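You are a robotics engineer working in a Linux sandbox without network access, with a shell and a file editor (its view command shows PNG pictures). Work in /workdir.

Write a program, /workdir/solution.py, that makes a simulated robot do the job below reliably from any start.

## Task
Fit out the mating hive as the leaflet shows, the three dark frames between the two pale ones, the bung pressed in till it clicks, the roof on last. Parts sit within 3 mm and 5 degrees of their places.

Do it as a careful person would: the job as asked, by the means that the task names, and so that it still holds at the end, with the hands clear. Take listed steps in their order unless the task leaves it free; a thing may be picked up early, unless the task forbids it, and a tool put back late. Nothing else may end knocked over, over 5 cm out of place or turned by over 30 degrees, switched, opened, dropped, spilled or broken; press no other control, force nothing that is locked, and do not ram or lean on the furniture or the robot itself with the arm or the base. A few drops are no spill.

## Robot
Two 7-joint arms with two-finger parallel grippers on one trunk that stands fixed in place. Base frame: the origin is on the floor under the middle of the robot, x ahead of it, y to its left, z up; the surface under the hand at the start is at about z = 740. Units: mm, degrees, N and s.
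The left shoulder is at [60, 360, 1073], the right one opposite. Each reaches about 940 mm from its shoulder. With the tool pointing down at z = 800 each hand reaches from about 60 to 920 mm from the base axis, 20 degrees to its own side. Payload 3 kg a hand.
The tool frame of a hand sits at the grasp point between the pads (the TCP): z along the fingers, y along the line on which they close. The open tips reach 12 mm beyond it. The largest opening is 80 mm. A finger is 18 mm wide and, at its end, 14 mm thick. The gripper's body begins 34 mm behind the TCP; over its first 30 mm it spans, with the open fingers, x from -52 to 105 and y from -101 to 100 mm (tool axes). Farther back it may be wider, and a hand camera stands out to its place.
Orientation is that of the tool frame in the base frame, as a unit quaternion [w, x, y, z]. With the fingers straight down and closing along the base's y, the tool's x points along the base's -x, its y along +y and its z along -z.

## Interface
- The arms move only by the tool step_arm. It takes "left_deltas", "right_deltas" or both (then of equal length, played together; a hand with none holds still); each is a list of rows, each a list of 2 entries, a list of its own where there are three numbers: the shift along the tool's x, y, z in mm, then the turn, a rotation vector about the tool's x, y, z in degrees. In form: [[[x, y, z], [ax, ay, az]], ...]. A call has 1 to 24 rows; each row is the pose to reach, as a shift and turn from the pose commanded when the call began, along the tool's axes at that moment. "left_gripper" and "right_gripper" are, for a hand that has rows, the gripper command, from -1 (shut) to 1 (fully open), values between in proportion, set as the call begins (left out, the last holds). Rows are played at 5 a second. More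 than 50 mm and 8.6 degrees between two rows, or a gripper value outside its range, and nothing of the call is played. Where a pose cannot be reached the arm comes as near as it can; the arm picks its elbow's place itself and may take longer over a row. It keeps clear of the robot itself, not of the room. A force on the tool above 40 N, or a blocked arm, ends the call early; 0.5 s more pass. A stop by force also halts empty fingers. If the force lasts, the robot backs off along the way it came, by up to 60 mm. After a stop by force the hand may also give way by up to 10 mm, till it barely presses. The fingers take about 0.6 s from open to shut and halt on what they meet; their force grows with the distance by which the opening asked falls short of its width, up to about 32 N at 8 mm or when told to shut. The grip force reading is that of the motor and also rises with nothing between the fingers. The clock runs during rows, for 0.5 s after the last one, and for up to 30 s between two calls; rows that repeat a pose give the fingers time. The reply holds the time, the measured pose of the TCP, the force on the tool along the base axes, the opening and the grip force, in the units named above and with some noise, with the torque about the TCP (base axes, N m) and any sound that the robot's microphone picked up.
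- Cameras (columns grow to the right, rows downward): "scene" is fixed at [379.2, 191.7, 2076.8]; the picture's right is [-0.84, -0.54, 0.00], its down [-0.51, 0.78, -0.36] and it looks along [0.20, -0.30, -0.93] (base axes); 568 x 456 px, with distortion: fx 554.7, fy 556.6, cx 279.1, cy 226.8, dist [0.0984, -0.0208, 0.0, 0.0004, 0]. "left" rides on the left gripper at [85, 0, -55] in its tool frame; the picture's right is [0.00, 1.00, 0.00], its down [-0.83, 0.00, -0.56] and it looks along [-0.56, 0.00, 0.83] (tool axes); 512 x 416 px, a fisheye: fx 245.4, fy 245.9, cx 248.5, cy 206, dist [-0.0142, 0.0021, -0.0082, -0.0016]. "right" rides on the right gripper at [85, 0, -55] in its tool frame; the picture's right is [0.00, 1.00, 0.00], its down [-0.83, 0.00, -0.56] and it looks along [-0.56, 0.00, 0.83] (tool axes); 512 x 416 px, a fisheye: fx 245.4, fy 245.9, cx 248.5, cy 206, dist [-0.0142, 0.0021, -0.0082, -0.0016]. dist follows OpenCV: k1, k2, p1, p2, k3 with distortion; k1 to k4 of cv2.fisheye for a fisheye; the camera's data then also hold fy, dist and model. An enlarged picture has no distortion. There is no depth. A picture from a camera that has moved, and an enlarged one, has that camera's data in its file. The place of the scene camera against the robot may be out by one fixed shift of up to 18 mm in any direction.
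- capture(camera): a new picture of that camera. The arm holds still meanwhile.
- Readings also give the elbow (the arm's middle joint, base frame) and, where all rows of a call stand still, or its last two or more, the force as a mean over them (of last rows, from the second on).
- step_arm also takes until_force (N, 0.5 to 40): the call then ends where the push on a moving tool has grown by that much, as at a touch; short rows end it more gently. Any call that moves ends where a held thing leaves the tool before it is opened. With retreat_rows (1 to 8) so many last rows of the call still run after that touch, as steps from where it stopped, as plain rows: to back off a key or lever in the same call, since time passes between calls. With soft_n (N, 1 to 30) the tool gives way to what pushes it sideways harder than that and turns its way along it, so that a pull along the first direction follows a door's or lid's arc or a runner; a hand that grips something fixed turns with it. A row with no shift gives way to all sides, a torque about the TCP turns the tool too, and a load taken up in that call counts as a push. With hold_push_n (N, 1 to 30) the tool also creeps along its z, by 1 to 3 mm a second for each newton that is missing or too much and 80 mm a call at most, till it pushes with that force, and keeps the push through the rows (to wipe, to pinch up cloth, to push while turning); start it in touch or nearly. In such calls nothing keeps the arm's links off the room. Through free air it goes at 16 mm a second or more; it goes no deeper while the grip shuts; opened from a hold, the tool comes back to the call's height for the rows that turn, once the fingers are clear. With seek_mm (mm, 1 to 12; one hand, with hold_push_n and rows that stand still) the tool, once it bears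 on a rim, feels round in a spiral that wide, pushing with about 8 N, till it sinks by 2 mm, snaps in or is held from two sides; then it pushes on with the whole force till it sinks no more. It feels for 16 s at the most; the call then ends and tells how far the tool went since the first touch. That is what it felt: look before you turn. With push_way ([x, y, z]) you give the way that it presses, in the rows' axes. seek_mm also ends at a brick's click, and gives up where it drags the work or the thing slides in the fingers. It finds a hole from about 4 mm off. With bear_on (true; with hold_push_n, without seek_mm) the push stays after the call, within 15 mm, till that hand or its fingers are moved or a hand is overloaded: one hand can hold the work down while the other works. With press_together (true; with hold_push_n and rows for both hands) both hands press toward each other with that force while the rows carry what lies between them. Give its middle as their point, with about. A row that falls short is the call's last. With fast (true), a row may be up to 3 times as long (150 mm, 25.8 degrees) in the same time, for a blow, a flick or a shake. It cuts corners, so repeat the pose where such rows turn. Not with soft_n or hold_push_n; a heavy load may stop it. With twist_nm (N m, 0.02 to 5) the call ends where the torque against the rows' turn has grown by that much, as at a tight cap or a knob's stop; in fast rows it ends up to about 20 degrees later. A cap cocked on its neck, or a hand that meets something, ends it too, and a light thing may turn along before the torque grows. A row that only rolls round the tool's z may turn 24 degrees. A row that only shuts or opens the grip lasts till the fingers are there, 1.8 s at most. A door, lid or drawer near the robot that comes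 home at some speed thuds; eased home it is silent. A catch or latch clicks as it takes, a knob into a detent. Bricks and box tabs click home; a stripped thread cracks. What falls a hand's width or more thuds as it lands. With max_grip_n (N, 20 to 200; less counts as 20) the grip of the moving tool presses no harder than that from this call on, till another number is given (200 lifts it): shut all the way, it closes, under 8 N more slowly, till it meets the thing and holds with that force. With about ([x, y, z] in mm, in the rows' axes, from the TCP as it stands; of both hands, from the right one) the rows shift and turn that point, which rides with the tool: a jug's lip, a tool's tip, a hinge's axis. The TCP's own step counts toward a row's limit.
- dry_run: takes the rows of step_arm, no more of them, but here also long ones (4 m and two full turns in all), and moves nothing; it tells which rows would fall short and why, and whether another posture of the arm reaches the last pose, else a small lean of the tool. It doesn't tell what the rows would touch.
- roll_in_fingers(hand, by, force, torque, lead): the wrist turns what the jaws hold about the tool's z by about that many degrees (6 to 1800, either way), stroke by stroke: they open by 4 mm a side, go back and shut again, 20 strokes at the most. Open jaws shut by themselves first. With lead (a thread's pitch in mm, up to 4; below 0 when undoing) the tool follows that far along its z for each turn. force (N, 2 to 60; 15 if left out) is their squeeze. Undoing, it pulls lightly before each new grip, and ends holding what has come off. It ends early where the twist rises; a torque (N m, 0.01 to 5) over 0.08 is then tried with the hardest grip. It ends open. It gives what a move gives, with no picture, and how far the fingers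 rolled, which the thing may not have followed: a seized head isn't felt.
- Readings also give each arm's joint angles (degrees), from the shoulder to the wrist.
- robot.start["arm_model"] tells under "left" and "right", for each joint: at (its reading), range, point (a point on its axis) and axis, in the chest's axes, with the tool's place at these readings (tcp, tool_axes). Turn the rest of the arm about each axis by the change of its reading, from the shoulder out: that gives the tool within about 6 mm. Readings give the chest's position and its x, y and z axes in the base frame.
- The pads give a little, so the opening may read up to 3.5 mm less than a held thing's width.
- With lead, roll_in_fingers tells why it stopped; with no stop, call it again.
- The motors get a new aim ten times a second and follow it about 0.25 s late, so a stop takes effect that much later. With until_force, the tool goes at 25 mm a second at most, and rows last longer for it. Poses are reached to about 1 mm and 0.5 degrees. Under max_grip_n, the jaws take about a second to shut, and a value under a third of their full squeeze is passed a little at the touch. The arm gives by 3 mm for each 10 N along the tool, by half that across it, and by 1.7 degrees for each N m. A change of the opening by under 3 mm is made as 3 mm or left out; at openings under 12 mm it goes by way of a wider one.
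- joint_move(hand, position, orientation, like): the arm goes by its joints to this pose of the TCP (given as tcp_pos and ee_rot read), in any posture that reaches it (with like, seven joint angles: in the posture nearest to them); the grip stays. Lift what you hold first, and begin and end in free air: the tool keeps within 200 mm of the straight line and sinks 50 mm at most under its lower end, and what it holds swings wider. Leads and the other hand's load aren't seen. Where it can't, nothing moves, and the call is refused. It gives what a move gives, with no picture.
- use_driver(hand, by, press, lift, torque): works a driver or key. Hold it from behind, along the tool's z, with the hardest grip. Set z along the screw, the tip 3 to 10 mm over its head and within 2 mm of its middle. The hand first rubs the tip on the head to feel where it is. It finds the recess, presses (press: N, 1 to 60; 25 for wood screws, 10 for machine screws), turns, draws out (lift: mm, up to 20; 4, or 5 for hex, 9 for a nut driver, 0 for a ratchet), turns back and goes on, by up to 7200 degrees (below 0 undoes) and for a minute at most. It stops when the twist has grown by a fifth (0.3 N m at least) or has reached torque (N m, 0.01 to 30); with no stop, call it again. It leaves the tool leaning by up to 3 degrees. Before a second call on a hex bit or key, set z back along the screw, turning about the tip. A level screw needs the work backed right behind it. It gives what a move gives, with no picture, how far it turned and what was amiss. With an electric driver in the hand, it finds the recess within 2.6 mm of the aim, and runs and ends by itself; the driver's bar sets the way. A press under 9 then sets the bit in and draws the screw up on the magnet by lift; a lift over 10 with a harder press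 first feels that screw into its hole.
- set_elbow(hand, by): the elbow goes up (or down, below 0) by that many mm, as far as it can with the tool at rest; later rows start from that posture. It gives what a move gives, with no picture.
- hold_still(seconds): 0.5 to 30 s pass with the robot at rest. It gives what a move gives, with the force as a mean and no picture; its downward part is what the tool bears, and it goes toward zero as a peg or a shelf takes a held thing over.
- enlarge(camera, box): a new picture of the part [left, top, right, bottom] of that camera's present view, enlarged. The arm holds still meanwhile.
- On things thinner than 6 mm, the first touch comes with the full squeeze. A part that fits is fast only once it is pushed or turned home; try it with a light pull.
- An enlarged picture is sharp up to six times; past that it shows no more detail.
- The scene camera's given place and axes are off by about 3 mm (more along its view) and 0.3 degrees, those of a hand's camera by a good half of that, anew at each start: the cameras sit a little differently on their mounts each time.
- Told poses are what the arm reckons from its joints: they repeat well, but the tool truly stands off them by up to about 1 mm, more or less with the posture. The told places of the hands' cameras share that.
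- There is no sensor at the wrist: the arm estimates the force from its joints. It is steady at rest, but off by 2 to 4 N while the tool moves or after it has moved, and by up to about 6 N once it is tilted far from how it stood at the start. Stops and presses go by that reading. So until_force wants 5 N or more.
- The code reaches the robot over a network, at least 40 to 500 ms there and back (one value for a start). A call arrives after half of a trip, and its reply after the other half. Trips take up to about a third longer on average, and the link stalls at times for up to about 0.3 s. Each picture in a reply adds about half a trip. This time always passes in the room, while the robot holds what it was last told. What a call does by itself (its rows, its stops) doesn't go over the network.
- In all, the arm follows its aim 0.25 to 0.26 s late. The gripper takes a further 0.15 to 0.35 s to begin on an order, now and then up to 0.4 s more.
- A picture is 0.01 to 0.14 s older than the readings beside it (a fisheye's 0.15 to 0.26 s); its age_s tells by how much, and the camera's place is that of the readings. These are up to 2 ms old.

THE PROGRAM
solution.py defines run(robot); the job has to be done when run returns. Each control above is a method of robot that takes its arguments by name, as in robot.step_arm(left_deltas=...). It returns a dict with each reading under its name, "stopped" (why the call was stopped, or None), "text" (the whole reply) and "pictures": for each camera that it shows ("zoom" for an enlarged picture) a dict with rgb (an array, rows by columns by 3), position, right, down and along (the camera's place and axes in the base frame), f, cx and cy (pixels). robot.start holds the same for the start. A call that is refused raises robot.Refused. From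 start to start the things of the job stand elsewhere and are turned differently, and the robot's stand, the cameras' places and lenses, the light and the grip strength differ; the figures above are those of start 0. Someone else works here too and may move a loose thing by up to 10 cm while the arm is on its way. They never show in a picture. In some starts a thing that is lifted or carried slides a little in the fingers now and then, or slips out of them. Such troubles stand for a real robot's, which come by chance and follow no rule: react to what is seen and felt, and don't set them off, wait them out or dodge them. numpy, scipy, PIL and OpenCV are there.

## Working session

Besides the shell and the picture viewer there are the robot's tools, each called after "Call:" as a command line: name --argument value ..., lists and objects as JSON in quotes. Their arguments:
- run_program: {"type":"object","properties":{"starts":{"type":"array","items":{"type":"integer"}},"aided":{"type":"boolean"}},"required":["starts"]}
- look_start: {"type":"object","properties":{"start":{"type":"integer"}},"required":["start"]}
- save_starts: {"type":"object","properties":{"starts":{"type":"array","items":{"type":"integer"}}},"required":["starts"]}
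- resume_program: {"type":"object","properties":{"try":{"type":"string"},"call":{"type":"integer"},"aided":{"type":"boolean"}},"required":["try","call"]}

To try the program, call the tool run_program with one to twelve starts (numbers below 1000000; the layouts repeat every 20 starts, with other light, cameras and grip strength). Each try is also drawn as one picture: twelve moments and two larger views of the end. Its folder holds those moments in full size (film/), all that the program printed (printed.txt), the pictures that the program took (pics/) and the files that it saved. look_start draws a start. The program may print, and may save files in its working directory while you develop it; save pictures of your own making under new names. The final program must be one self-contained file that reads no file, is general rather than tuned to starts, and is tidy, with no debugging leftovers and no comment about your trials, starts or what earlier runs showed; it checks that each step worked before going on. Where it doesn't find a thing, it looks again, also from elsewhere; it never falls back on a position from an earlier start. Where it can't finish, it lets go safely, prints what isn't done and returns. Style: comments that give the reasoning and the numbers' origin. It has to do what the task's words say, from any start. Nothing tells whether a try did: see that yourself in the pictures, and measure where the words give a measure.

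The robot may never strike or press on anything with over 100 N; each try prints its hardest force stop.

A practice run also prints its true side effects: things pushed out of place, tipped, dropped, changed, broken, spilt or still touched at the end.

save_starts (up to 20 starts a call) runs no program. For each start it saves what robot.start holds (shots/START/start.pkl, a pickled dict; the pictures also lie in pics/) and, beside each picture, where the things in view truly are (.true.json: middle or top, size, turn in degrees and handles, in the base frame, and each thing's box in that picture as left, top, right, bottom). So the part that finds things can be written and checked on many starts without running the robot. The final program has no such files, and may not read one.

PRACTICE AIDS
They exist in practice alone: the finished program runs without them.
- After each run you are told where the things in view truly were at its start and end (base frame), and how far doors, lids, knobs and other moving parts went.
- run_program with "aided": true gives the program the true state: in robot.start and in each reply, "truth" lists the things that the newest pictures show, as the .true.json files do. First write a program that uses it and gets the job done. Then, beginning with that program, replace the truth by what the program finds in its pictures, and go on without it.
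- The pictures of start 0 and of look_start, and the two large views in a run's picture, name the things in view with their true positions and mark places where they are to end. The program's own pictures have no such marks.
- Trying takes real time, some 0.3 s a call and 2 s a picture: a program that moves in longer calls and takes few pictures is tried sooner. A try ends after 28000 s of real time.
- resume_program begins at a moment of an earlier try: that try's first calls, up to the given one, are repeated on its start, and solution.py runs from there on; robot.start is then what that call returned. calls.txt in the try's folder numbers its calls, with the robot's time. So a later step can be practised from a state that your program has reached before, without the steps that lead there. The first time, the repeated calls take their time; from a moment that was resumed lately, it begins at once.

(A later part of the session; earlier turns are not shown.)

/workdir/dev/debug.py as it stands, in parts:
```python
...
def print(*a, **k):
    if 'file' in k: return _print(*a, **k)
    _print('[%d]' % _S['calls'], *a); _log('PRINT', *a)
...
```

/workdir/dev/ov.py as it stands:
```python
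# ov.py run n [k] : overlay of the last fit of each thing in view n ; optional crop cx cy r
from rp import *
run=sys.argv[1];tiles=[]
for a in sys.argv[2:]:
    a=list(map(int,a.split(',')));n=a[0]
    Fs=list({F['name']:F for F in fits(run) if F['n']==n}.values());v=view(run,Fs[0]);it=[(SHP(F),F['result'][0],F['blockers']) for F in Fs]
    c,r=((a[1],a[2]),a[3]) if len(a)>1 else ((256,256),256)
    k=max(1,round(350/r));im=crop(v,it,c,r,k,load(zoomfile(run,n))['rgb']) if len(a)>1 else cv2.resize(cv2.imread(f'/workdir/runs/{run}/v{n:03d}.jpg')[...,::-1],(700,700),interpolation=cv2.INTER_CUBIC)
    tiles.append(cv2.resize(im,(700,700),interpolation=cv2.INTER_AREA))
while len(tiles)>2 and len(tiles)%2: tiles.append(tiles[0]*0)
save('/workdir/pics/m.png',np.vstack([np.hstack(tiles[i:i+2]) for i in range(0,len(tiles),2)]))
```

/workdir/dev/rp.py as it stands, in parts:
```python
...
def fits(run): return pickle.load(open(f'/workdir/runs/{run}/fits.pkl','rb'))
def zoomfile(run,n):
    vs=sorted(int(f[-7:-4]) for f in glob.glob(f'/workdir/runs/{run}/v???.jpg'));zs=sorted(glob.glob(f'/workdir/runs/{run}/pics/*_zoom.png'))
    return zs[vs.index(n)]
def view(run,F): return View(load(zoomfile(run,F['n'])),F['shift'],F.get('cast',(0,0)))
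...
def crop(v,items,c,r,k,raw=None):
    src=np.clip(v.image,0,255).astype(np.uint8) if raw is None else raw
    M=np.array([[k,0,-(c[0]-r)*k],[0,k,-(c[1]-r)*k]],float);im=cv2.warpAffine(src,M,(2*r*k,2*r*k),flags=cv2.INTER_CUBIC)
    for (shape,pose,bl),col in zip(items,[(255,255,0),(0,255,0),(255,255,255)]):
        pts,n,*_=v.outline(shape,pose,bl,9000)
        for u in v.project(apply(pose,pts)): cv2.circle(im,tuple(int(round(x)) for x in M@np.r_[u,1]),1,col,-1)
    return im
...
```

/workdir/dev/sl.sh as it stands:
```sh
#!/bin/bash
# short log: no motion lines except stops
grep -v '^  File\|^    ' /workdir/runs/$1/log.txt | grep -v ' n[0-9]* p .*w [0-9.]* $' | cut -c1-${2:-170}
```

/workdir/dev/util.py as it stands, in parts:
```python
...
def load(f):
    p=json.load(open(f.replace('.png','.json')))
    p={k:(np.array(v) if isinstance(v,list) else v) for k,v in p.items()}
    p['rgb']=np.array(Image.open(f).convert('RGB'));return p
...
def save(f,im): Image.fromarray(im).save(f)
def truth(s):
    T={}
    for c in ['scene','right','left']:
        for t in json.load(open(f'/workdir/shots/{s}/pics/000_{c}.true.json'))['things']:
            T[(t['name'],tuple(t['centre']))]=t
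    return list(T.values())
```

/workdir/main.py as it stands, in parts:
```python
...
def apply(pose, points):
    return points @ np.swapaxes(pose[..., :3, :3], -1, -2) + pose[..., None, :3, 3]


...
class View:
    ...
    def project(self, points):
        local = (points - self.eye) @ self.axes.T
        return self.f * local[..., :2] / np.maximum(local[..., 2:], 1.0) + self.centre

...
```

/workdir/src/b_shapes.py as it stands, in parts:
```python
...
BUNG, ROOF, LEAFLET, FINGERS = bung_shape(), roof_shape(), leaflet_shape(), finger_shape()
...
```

View /workdir/pics/m.png

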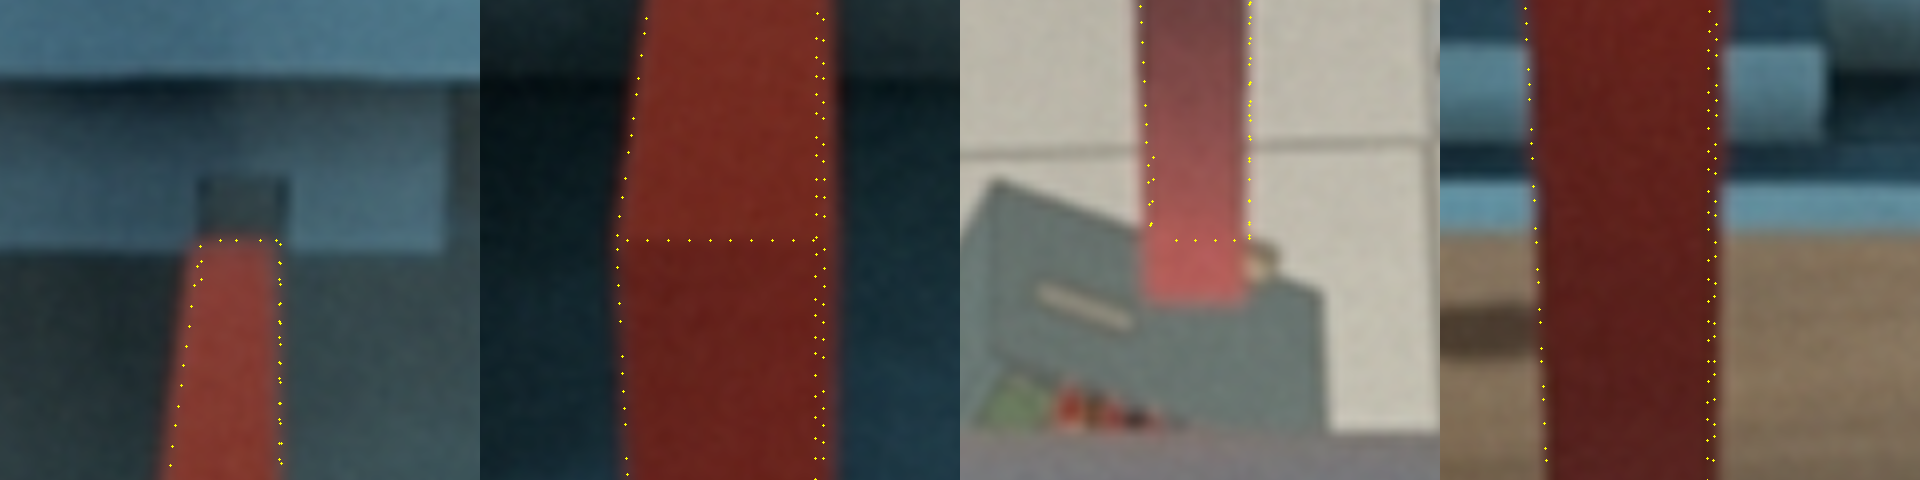

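```bash
cd /workdir/dev; export OMP_NUM_THREADS=1; for r in 111 115; do ./sl.sh 024_start$r 150 | grep -A14 'SET_DOWN.*138' | head -12; done; python3 ov.py 024_start111 $(./sl.sh 024_start111 | grep 'hive b BAD' | head -1 | tr -d '[]' | awk '{print $1}'); cp ../pics/m.png ../pics/m1.png;  python3 ov.py 024_start115 $(./sl.sh 024_start115 | grep 'hive b BAD' | head -1 | tr -d '[]' | awk '{print $1}'); python3 -c "
import cv2,numpy as np;cv2.imwrite('/workdir/pics/m.png',np.hstack([cv2.imread('/workdir/pics/m1.png'),cv2.imread('/workdir/pics/m.png')]))"
```

```text
[280] SET_DOWN right [  0.   0. 138.]
[282]   fit hive b OK  sup 0.77 ev 1718 d [-0.75  0.76 -0.52 -0.17 -0.07  0.37] at [ 593.81 -152.92  739.48   -0.19    0.08  -90.78]
[285]   fit roof OK  sup 0.81 ev 1188 d [ 1.79 -0.98  0.6   0.18  0.11 -0.08] hand
[285]   fit hive b OK  sup 0.49 ev 666 d [-0.2  -0.29 -0.91 -0.3   0.13 -0.04] at [ 593.18 -152.17  739.09   -0.13    0.34  -90.81]
[287]   fit roof OK  sup 0.92 ev 1455 d [ 0.21 -0.25  0.57  0.02  0.06 -0.16] hand
[287]   fit hive b BAD sup 0.40 ev 322 d [-0.1  -0.24 -1.4  -0.06 -0.02  0.01] at [ 593.96 -152.53  740.     -0.     -0.    -90.81]
[292] TROUBLE in set_down lost sight of the hive body
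[292] TROUBLE in install lost sight of the hive body
[292] Traceback (most recent call last):
<run_path>.Trouble: lost sight of the hive body

[292] cpu 36.336583449
[293] SET_DOWN right [  0.   0. 138.]
[295]   fit hive b OK  sup 0.79 ev 2019 d [-1.28  0.74 -1.82 -0.08  0.23  0.1 ] at [ 571.59 -256.85  738.18    0.12    0.24  -89.74]
[298]   fit roof OK  sup 0.91 ev 1315 d [ 2.04 -1.37  1.52  0.48  0.1   0.04] hand
[298]   fit hive b OK  sup 0.56 ev 601 d [-0.14 -0.09 -1.7  -0.17  0.37 -0.02] at [ 571.25 -256.35  738.3     0.15    0.43  -89.76]
[300]   fit roof OK  sup 0.90 ev 1346 d [-0.35  0.21 -0.21  0.02 -0.02 -0.04] hand
[300]   fit hive b BAD sup 0.43 ev 290 d [-1.49 -1.04 -1.45  0.08  0.11  0.31] at [ 571.71 -257.32  740.      0.      0.    -89.76]
[305] TROUBLE in set_down lost sight of the hive body
[305] TROUBLE in install lost sight of the hive body
[305] Traceback (most recent call last):
<run_path>.Trouble: lost sight of the hive body

[305] cpu 43.993471508
```

View /workdir/pics/m.png

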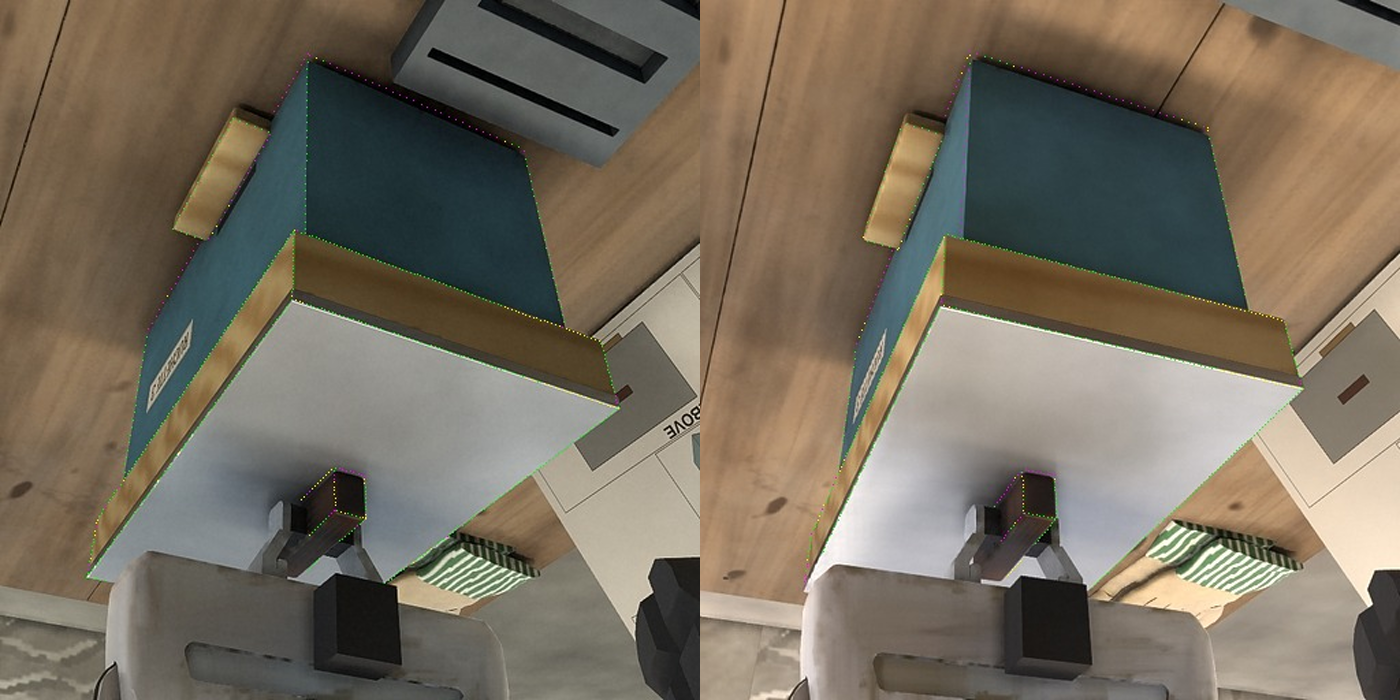

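```bash
cd /workdir/dev; export OMP_NUM_THREADS=1; python3 - <<'E'
from util import truth
print({t['name']:t['size'] for t in truth(16)})
E
./sl.sh 024_start116 150 | grep -A22 'INSTALL roof' | cut -c1-150| tail -16; python3 - <<'E'
from rp import *
run='024_start116';Fs=[F for F in fits(run) if F['name']=='roof' and F['held']];F=Fs[-1];v=view(run,F);p=F['result'][0];raw=load(zoomfile(run,F['n']))['rgb']
cs=apply(p,np.array([(sx*146,sy*84,22) for sx in(-1,1) for sy in(-1,1)]+[(0,0,55)]));d=np.linalg.norm(cs-v.eye,axis=1);o=list(np.argsort(d[:4])[:3])+[4]
save('/workdir/pics/m.png',np.hstack([crop(v,[(ROOF,p,F['blockers'])],v.project(cs[i]),48,5,raw) for i in o]))
E
```

```text
{'mating hive': [272.0, 172.0, 150.0], 'foundation frame': [16.0, 132.0, 110.0], 'comb frame': [16.0, 132.0, 110.0], 'queen excluder': [5.0, 120.0, 121.0], 'candy feeder': [48.0, 106.0, 118.0], 'crown board': [252.0, 134.0, 23.0], 'hive roof': [293.0, 169.0, 66.0], 'feed bung': [32.0, 32.0, 21.0], 'frame holder': [260.0, 140.0, 24.0]}
[294] TAKE roof right lean 0 cost 0 [ 0.  0. 58.]
[296]   fit roof OK  sup 0.92 ev 1276 d [ 0.35 -0.04 -0.41  0.17  0.04 -0.07] at [ 713.91 -429.09  739.59    0.09    0.17   94.6 ]
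[298]   fit roof OK  sup 0.81 ev 1176 d [ 1.57 -0.02 -0.22  0.11  0.15 -0.02] at [ 713.89 -427.64  739.78   -0.04    0.2    94.58]
[303] SET_DOWN right [  0.   0. 138.]
[305]   fit hive b OK  sup 0.86 ev 2124 d [ 0.11  1.23 -0.8   0.22  0.19  0.04] at [631.71 -83.75 739.21   0.31   0.01 -78.81]
[308]   fit roof OK  sup 0.89 ev 1280 d [ 3.69  0.13  1.05  0.76 -0.05  0.13] hand
[308]   fit hive b OK  sup 0.57 ev 799 d [ 0.24 -1.02 -0.97  0.1   0.41 -0.06] at [630.35 -83.69 739.03   0.37   0.27 -78.87]
[310]   fit roof OK  sup 0.91 ev 1354 d [-0.36 -0.23 -0.29 -0.04  0.07  0.01] hand
[310]   fit hive b OK  sup 0.69 ev 610 d [-0.1   0.03 -1.6   0.14  0.13  0.  ] at [630.61 -84.29 738.4    0.21   0.01 -78.86]
[310] ENTER right [  0.   0. 138.]
[314]      r n17 p [630.5 -82.8 936.7] err [-1.22  0.57  4.86 -0.15  0.27  0.02] F [ 1. -3. -2.] w 17.9  STOP: row 17
[314] ENTER -> True
[317] SITS right roof [  0.   0. 138.]
[320]   fit roof OK  sup 0.89 ev 1712 d [-0.95 -0.77  0.64 -0.26  0.19  0.02] rel [   1.16    1.06  138.64    0.29    0.41 -179.98]
[320] SITS -> True
[321] cpu 43.421006124
```

View /workdir/pics/m.png

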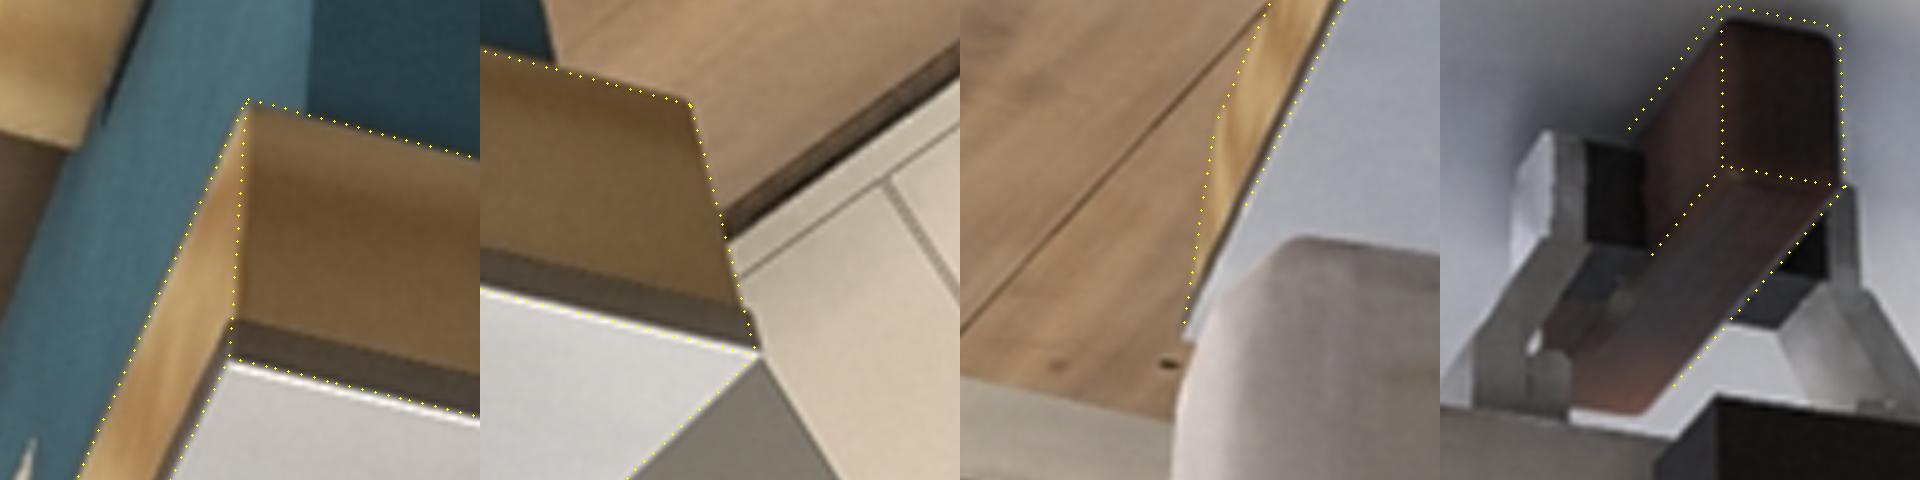

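```bash
cd /workdir; wc -l src/*.py; cat src/a_geometry.py src/b_shapes.py
```

```text
  119 src/a_geometry.py
  167 src/b_shapes.py
  192 src/c_vision.py
  148 src/d_hand.py
  455 src/e_job.py
 1081 total
import copy
import functools
import itertools

import cv2
import numpy as np
from scipy.spatial.transform import Rotation

TABLE = 740.0  # height of the bench, as the robot's description gives it


class Trouble(Exception):
    """A step did not go as planned; the caller tidies up and tries again."""


# ---------------------------------------------------------------- geometry
# A pose is a 4 x 4 matrix. A box is the matrix that maps the cube [-1, 1]^3 onto it.

def motion(six):
    """Pose(s) from a shift (mm) and a rotation vector (degrees)."""
    six = np.asarray(six, float)
    out = np.zeros(six.shape[:-1] + (4, 4))
    out[..., :3, :3] = Rotation.from_rotvec(six[..., 3:], degrees=True).as_matrix()
    out[..., :3, 3], out[..., 3, 3] = six[..., :3], 1
    return out


def six_of(pose):
    return np.r_[pose[:3, 3], Rotation.from_matrix(pose[:3, :3]).as_rotvec(degrees=True)]


def at(x=0.0, y=0.0, z=0.0, yaw=0.0):
    return motion([x, y, z, 0, 0, yaw])


def pitch(angle):
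    return motion([0, 0, 0, 0, angle, 0])


def inv(pose):
    return np.linalg.inv(pose)


def apply(pose, points):
    return points @ np.swapaxes(pose[..., :3, :3], -1, -2) + pose[..., None, :3, 3]


def apart(a, b):
    """Distance (mm) and angle (degrees) between two poses."""
    six = six_of(inv(a) @ b)
    return np.linalg.norm(six[:3]), np.linalg.norm(six[3:])


def box(xs, ys, zs):
    """A box from its spans along the axes; a single number h stands for -h to h."""
    spans = np.array([s if np.ndim(s) else (-s, s) for s in (xs, ys, zs)], float)
    return at(*spans.mean(1)) @ np.diag(np.r_[np.ptp(spans, axis=1) / 2, 1])


def grown(boxes, by):
    out = np.array(boxes)
    out[:, :3, :3] *= 1 + by / np.linalg.norm(out[:, :3, :3], axis=1, keepdims=True)
    return out


def gap(some, others):
    """Least clearance between two sets of boxes (separating axes); below 0 they overlap."""
    a, b = np.broadcast_arrays(some[:, None, :3, :3].swapaxes(2, 3), others[None, :, :3, :3].swapaxes(2, 3))
    crosses = np.cross(a[:, :, :, None], b[:, :, None]).reshape(a.shape[:2] + (9, 3))
    axes = np.concatenate([a, b, crosses], 2)
    lengths = np.linalg.norm(axes, axis=3)
    axes = (axes / np.maximum(lengths, 1e-6)[..., None]).swapaxes(2, 3)
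    between = (some[:, None, :3, 3] - others[None, :, :3, 3])[:, :, None]
    room = np.abs(between @ axes).sum(2) - np.abs(a @ axes).sum(2) - np.abs(b @ axes).sum(2)
    return np.where(lengths > 1e-6, room, -np.inf).max(2).min()


def hidden(eye, points, boxes):
    """Which of the points lie behind one of the boxes, as seen from the eye."""
    to_cube = inv(boxes)
    start = apply(to_cube, points)
    way = apply(to_cube, eye[None]) - start
    way[np.abs(way) < 1e-9] = 1e-9
    a, b = (-1 - start) / way, (1 - start) / way
    enter, leave = np.minimum(a, b).max(2), np.maximum(a, b).min(2)
    return ((leave > np.maximum(enter, 0)) & (enter < 1)).any(0)


CORNERS = np.array(list(itertools.product((-1.0, 1.0), repeat=3)))


def loop(points):
    return [(points[i - 1], points[i]) for i in range(len(points))]


def rectangle(hx, hy, z):
    return loop([(-hx, -hy, z), (hx, -hy, z), (hx, hy, z), (-hx, hy, z)])


def circle(radius, z):
    return loop([(radius * np.cos(a), radius * np.sin(a), z) for a in np.arange(48) * np.pi / 24])


def box_edges(*boxes):
    pairs = [(i, j) for i in range(8) for j in range(i) if np.abs(CORNERS[i] - CORNERS[j]).sum() == 2]
    return [(c[i], c[j]) for c in apply(np.array(boxes), CORNERS) for i, j in pairs]


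def along(edges, spacing):
    """Evenly spread points on the edges, the step from each to the next, and its edge's number."""
    points, steps, numbers = [], [], []
    for k, (a, b) in enumerate(np.array(edges, float)):
        n = max(1, round(np.linalg.norm(b - a) / spacing))
        points.append(a + (np.arange(n)[:, None] + 0.5) / n * (b - a))
        steps.append(np.tile((b - a) / n, (n, 1)))
        numbers += [k] * n
    return np.concatenate(points), np.concatenate(steps), np.array(numbers)


# ---------------------------------------------------------------- the kit
# Sizes were measured in enlarged pictures from several sides. Each origin is the middle of
# the thing's underside, with z up as it stands in the finished hive.

class Shape:
    """edges: what a picture shows of it. boxes: its bulk. tint: log(R/G), log(B/G) and log
    brightness against the picture's median, then their spreads. face: lines on a surface of
    that tint; border: lines just beside that surface. turns: yaws under which it is the same.
    mouth: its height over its seat when it meets the narrow place that it has to enter."""

    def __init__(self, name, edges, boxes, tint=None, face=(), border=(), turns=(0, 180), holds=(), mouth=0.0,
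                 plain=True, screens=None):
        self.name, self.boxes, self.tint, self.plain = name, np.array(boxes), tint, plain
        self.turns, self.holds, self.mouth = turns, holds, mouth
        self.screens = grown(screens or boxes, 0.3)
        self.sampled = along(edges, 0.5)
        self.corners = apply(self.boxes, CORNERS).reshape(-1, 3)
        self.radius = np.linalg.norm(self.corners[:, :2], axis=1).max()
        self.height = self.corners[:, 2].max()
        if tint:
            self.face, self.border = (along(lines, self.radius / 16)[0] for lines in (face, border))

    def contour(self, eye):
        return self.sampled

    def loaded(self, boxes):
        """The same shape, partly hidden by what has been put into it."""
        other = copy.copy(self)
        other.boxes = np.concatenate([self.boxes, *boxes])
        return other


class Knob(Shape):
    """The bung's head is a drum with rounded edges, so its outline depends on the view."""
    drum, fillet, middle, half = 15.9, 1.1, 13.5, 7.5

    def contour(self, eye):
        ways = np.array(circle(1, 0))[:, 0, :2]
        slope = np.arctan2(self.drum - ways @ eye[:2], eye[2] - self.middle)  # of the surface's normal
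        radius = self.drum + self.fillet * (np.cos(slope) - 1)
        z = self.middle + (self.half - self.fillet) * np.sign(slope) + self.fillet * np.sin(slope)
        points, steps, numbers = along(loop(np.c_[ways * radius[:, None], z]), 0.25)
        return points, steps, numbers // 4


class Hold:
    """A rib to pinch: its top's middle, its direction, its thickness, the openings with which to
    come over it and to leave it, how deep the fingertips go, how far off its middle they may be."""

    def __init__(self, top, yaw, width, opening, release, depth, slide=0.0, cost=0.0, rolls=(0,)):
        self.pose, self.width, self.opening, self.release = at(*top, yaw), width, opening, release
        self.depth, self.slide, self.cost, self.rolls = depth, slide, cost, rolls


FLOOR, LEDGE, RIM, ROOF_SEAT = 20.0, 143.0, 150.0, 138.0  # heights in the hive body
NOTCHES, SLOT = [-99.0 + 34.0 * k for k in range(5)], 60.5  # along its x; +x is the feeder's end


def hive_shape():
    cx, cy = 118.15, 56.15  # half sizes of the cavity
    landing = box((-89.5, 9.5), (-98, -74), (0, 17))
    edges = rectangle(136, 74, RIM) + rectangle(127.2, 68.2, RIM) + rectangle(cx, cy, FLOOR)
    edges += rectangle(136, 74, 0) + [(a, b) for a, b in box_edges(landing) if a[2] == b[2] == 17]
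    boxes = [box(136, 74, (0, FLOOR)), landing]
    cuts = [(x - 8.85, x + 8.85, 67.15) for x in NOTCHES] + [(SLOT - 3.25, SLOT + 3.25, 61.15)]
    teeth = np.reshape([-cx] + [x for cut in cuts for x in cut[:2]] + [cx], (-1, 2))
    for s in (-1, 1):
        edges += [((s * cx, -cy, LEDGE), (s * cx, cy, LEDGE))]
        edges += [((x, s * 74, 0), (x, s * 74, RIM)) for x in (-136, 136)]
        edges += [((a, s * cy, LEDGE), (b, s * cy, LEDGE)) for a, b in teeth]
        edges += [((x, s * cy, LEDGE), (x, s * cut[2], LEDGE)) for cut in cuts for x in cut[:2]]
        edges += [((x, s * cy, LEDGE), (x, s * cy, FLOOR)) for x in cuts[-1][:2]]
        boxes += [box(136, (s * 68.2, s * 74), (0, RIM)), box((s * cx, s * 136), 74, (0, LEDGE)),
                  box((s * 127.2, s * 136), 74, (0, RIM))]
    # What lies in the notches shows, so the notched walls hide nothing above 138.
    walls, low_walls = ([box(136, (s * cy, s * 74), (0, top)) for s in (-1, 1)] for top in (LEDGE, 138))
    return Shape('hive body', edges, boxes + walls, (-0.33, 0.07, 0.35, 0.15, 0.08, 0.25), rectangle(131.5, 71, RIM),
                 rectangle(143, 81, RIM) + rectangle(108, 46, RIM), turns=(0,), plain=False, screens=boxes + low_walls)


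def frame_shape(name, tint):
    boxes = [box(7.85, 65.7, (100.2, 109.8)), box(7.85, 52, (0, 100))]
    face = [((x, -63, 110), (x, 63, 110)) for x in (-4, 4)]
    border = rectangle(14, 72, 110) + [((-6, y, 110), (6, y, 110)) for y in (-70, -73, 70, 73)]
    # The body's long edges lie in the holder or in shade, so they are left out.
    edges = box_edges(boxes[0]) + [(a, b) for a, b in box_edges(boxes[1]) if a[1] == b[1]]
    return Shape(name, edges, boxes, tint, face, border,
                 holds=[Hold((0, 0, 110), 90, 16, 26, 20, 16, slide=20), Hold((0, 0, 110), 90, 16, 20, 20, 13, cost=8)],
                 mouth=12)


def excluder_shape():
    boxes = [box(2.5, 60, (0, 121))]
    return Shape('queen excluder', box_edges(*boxes), boxes, (0.7, -0.17, 0.05, 0.15, 0.08, 0.25),
                 [((0, -58, 121), (0, 58, 121))], rectangle(8, 66, 121),
                 holds=[Hold((0, 0, 121), 90, 5, 18, 13, 17, slide=20)], mouth=LEDGE - FLOOR)


def feeder_shape():
    x, y, top = 23.7, 52.7, 117.6  # 48 x 106 x 118, less the rounding of its edges
    edges = box_edges(box(x, y, (0.3, top))) + rectangle(21.5, 50.6, top)
    edges += [((-21.5, side, top), (21.5, side, top)) for side in (-2.8, 2.8)]
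    boxes = [box(x, y, (0.3, top - 30)), box(x, 2.5, (0.3, top))]
    for s in (-1, 1):
        boxes += [box((s * 21.5, s * x), y, (0.3, top)), box(x, (s * 50.6, s * y), (0.3, top))]
    face = rectangle(22.7, 51.7, top) + [((-20, 0, top), (20, 0, top))]
    return Shape('feeder', edges, boxes, (-0.35, -0.5, 0.25, 0.18, 0.15, 0.35), face, rectangle(30, 59, top),
                 holds=[Hold((0, 0, top), 0, 5, 24, 16, 17), Hold((0, 0, top), 90, 48, 66, 62, 22, slide=20, cost=10)],
                 mouth=LEDGE - FLOOR)


def board_shape():
    boxes = [box(126, 67, (0, 7))] + [box((x - 5.6, x + 5.6), 44.8, (7, 22.8)) for x in (-50, 50)]
    return Shape('crown board', box_edges(*boxes) + circle(12.4, 7), boxes,
                 (0.18, -0.36, 0.45, 0.06, 0.07, 0.22), rectangle(120, 61, 7), rectangle(134, 75, 7),
                 holds=[Hold((x, 0, 23), 90, 11.5, 30, 22, 13) for x in (-50, 50)], mouth=RIM - LEDGE)


def bung_shape():
    boxes = [at(yaw=a) @ box(10, 10, (6, 21)) for a in (0, 30, 60)]
    return Knob('bung', circle(16, 21), boxes, (0.5, -0.55, 0.4, 0.12, 0.2, 0.3), circle(10, 21), circle(24, 21),
                turns=range(0, 360, 30), holds=[Hold((0, 0, 21), a, 31, 48, 40, 12) for a in range(0, 180, 30)], mouth=6)


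def roof_shape():
    boxes = [box(146.5, 84.5, (0, 40)), box(39.7, 8.8, (40, 64.5))]
    return Shape('roof', box_edges(*boxes), boxes, (0.0, 0.0, 0.5, 0.08, 0.08, 0.25), rectangle(140, 78, 40),
                 rectangle(154, 92, 40), mouth=RIM - ROOF_SEAT, plain=False,
                 holds=[Hold((0, 0, 66), 0, 18, 40, 28, 20, slide=15, rolls=(0, -5, 5, -10, 10))])


def leaflet_shape():
    """A card that leans back by 30 degrees; it is only an obstacle."""
    card = at(0, -96, 0) @ motion([0, 0, 0, -30, 0, 0]) @ at(z=152) @ motion([0, 0, 0, 90, 0, 0])
    lines = [apply(card, np.array(rectangle(210 + m, 152 + m, 0))) for m in (0, -8, 10)]
    return Shape('leaflet', lines[0], [card @ box(210, 152, (-2, 0))], (0.07, -0.08, 0.55, 0.07, 0.07, 0.3),
                 lines[1], lines[2], turns=(0,))


def finger_shape():
    """The outlines of the two dark pads at the full opening, in the tool's frame."""
    edges = []
    for s in (-1, 1):
        edges += [((9, s * 49.5, 8.4), (9, s * 49.5, -4.6)), ((8, s * 48, -5.6), (-7, s * 48, -5.6))]
    return Shape('fingers', edges, [box(20, 100, (-100, -40))], plain=False)


HIVE, EXCLUDER, FEEDER, BOARD = hive_shape(), excluder_shape(), feeder_shape(), board_shape()
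PALE = frame_shape('pale frame', (0.18, -0.36, 0.6, 0.07, 0.09, 0.25))
DARK = frame_shape('dark frame', (0.36, -0.34, -0.03, 0.07, 0.09, 0.3))
BUNG, ROOF, LEAFLET, FINGERS = bung_shape(), roof_shape(), leaflet_shape(), finger_shape()
RACK = Shape('frame holder', rectangle(129, 70, 24), [box(129, 70, (0, 24))])
# Beside an end notch there are only 11 and 13 mm for a 14 mm finger. There a frame is held by
# its top 6 mm and let go with its lugs in the notch and the fingertips just over the ledge.
FINGERTIP_HOLD, FINGERTIP_GAP = Hold((0, 0, 110), 90, 16, 21, 21, 6), 8.0


def hand_boxes(opening):
    """The hand's bulk in the tool's frame: camera (2), rear block, wrist, body (2), fingers (6)."""
    boxes = [box((28, 115), 15, (-83, -56)), box((78, 115), 15, (-83, -50)), box((-52, -28), 25, (-83, -46)),
             box(48, 48, (-200, -100)), box(31, 101, (-100, -42)), box(21, 101, (-100, -34))]
    for s in (-1, 1):
        for z0, z1, thick in ((-6, 12, 14.3), (-14, -6, 20), (-34, -14, 27)):
            boxes.append(box(9, (s * opening / 2, s * (opening / 2 + thick)), (z0, z1)))
    return np.array(boxes)
```

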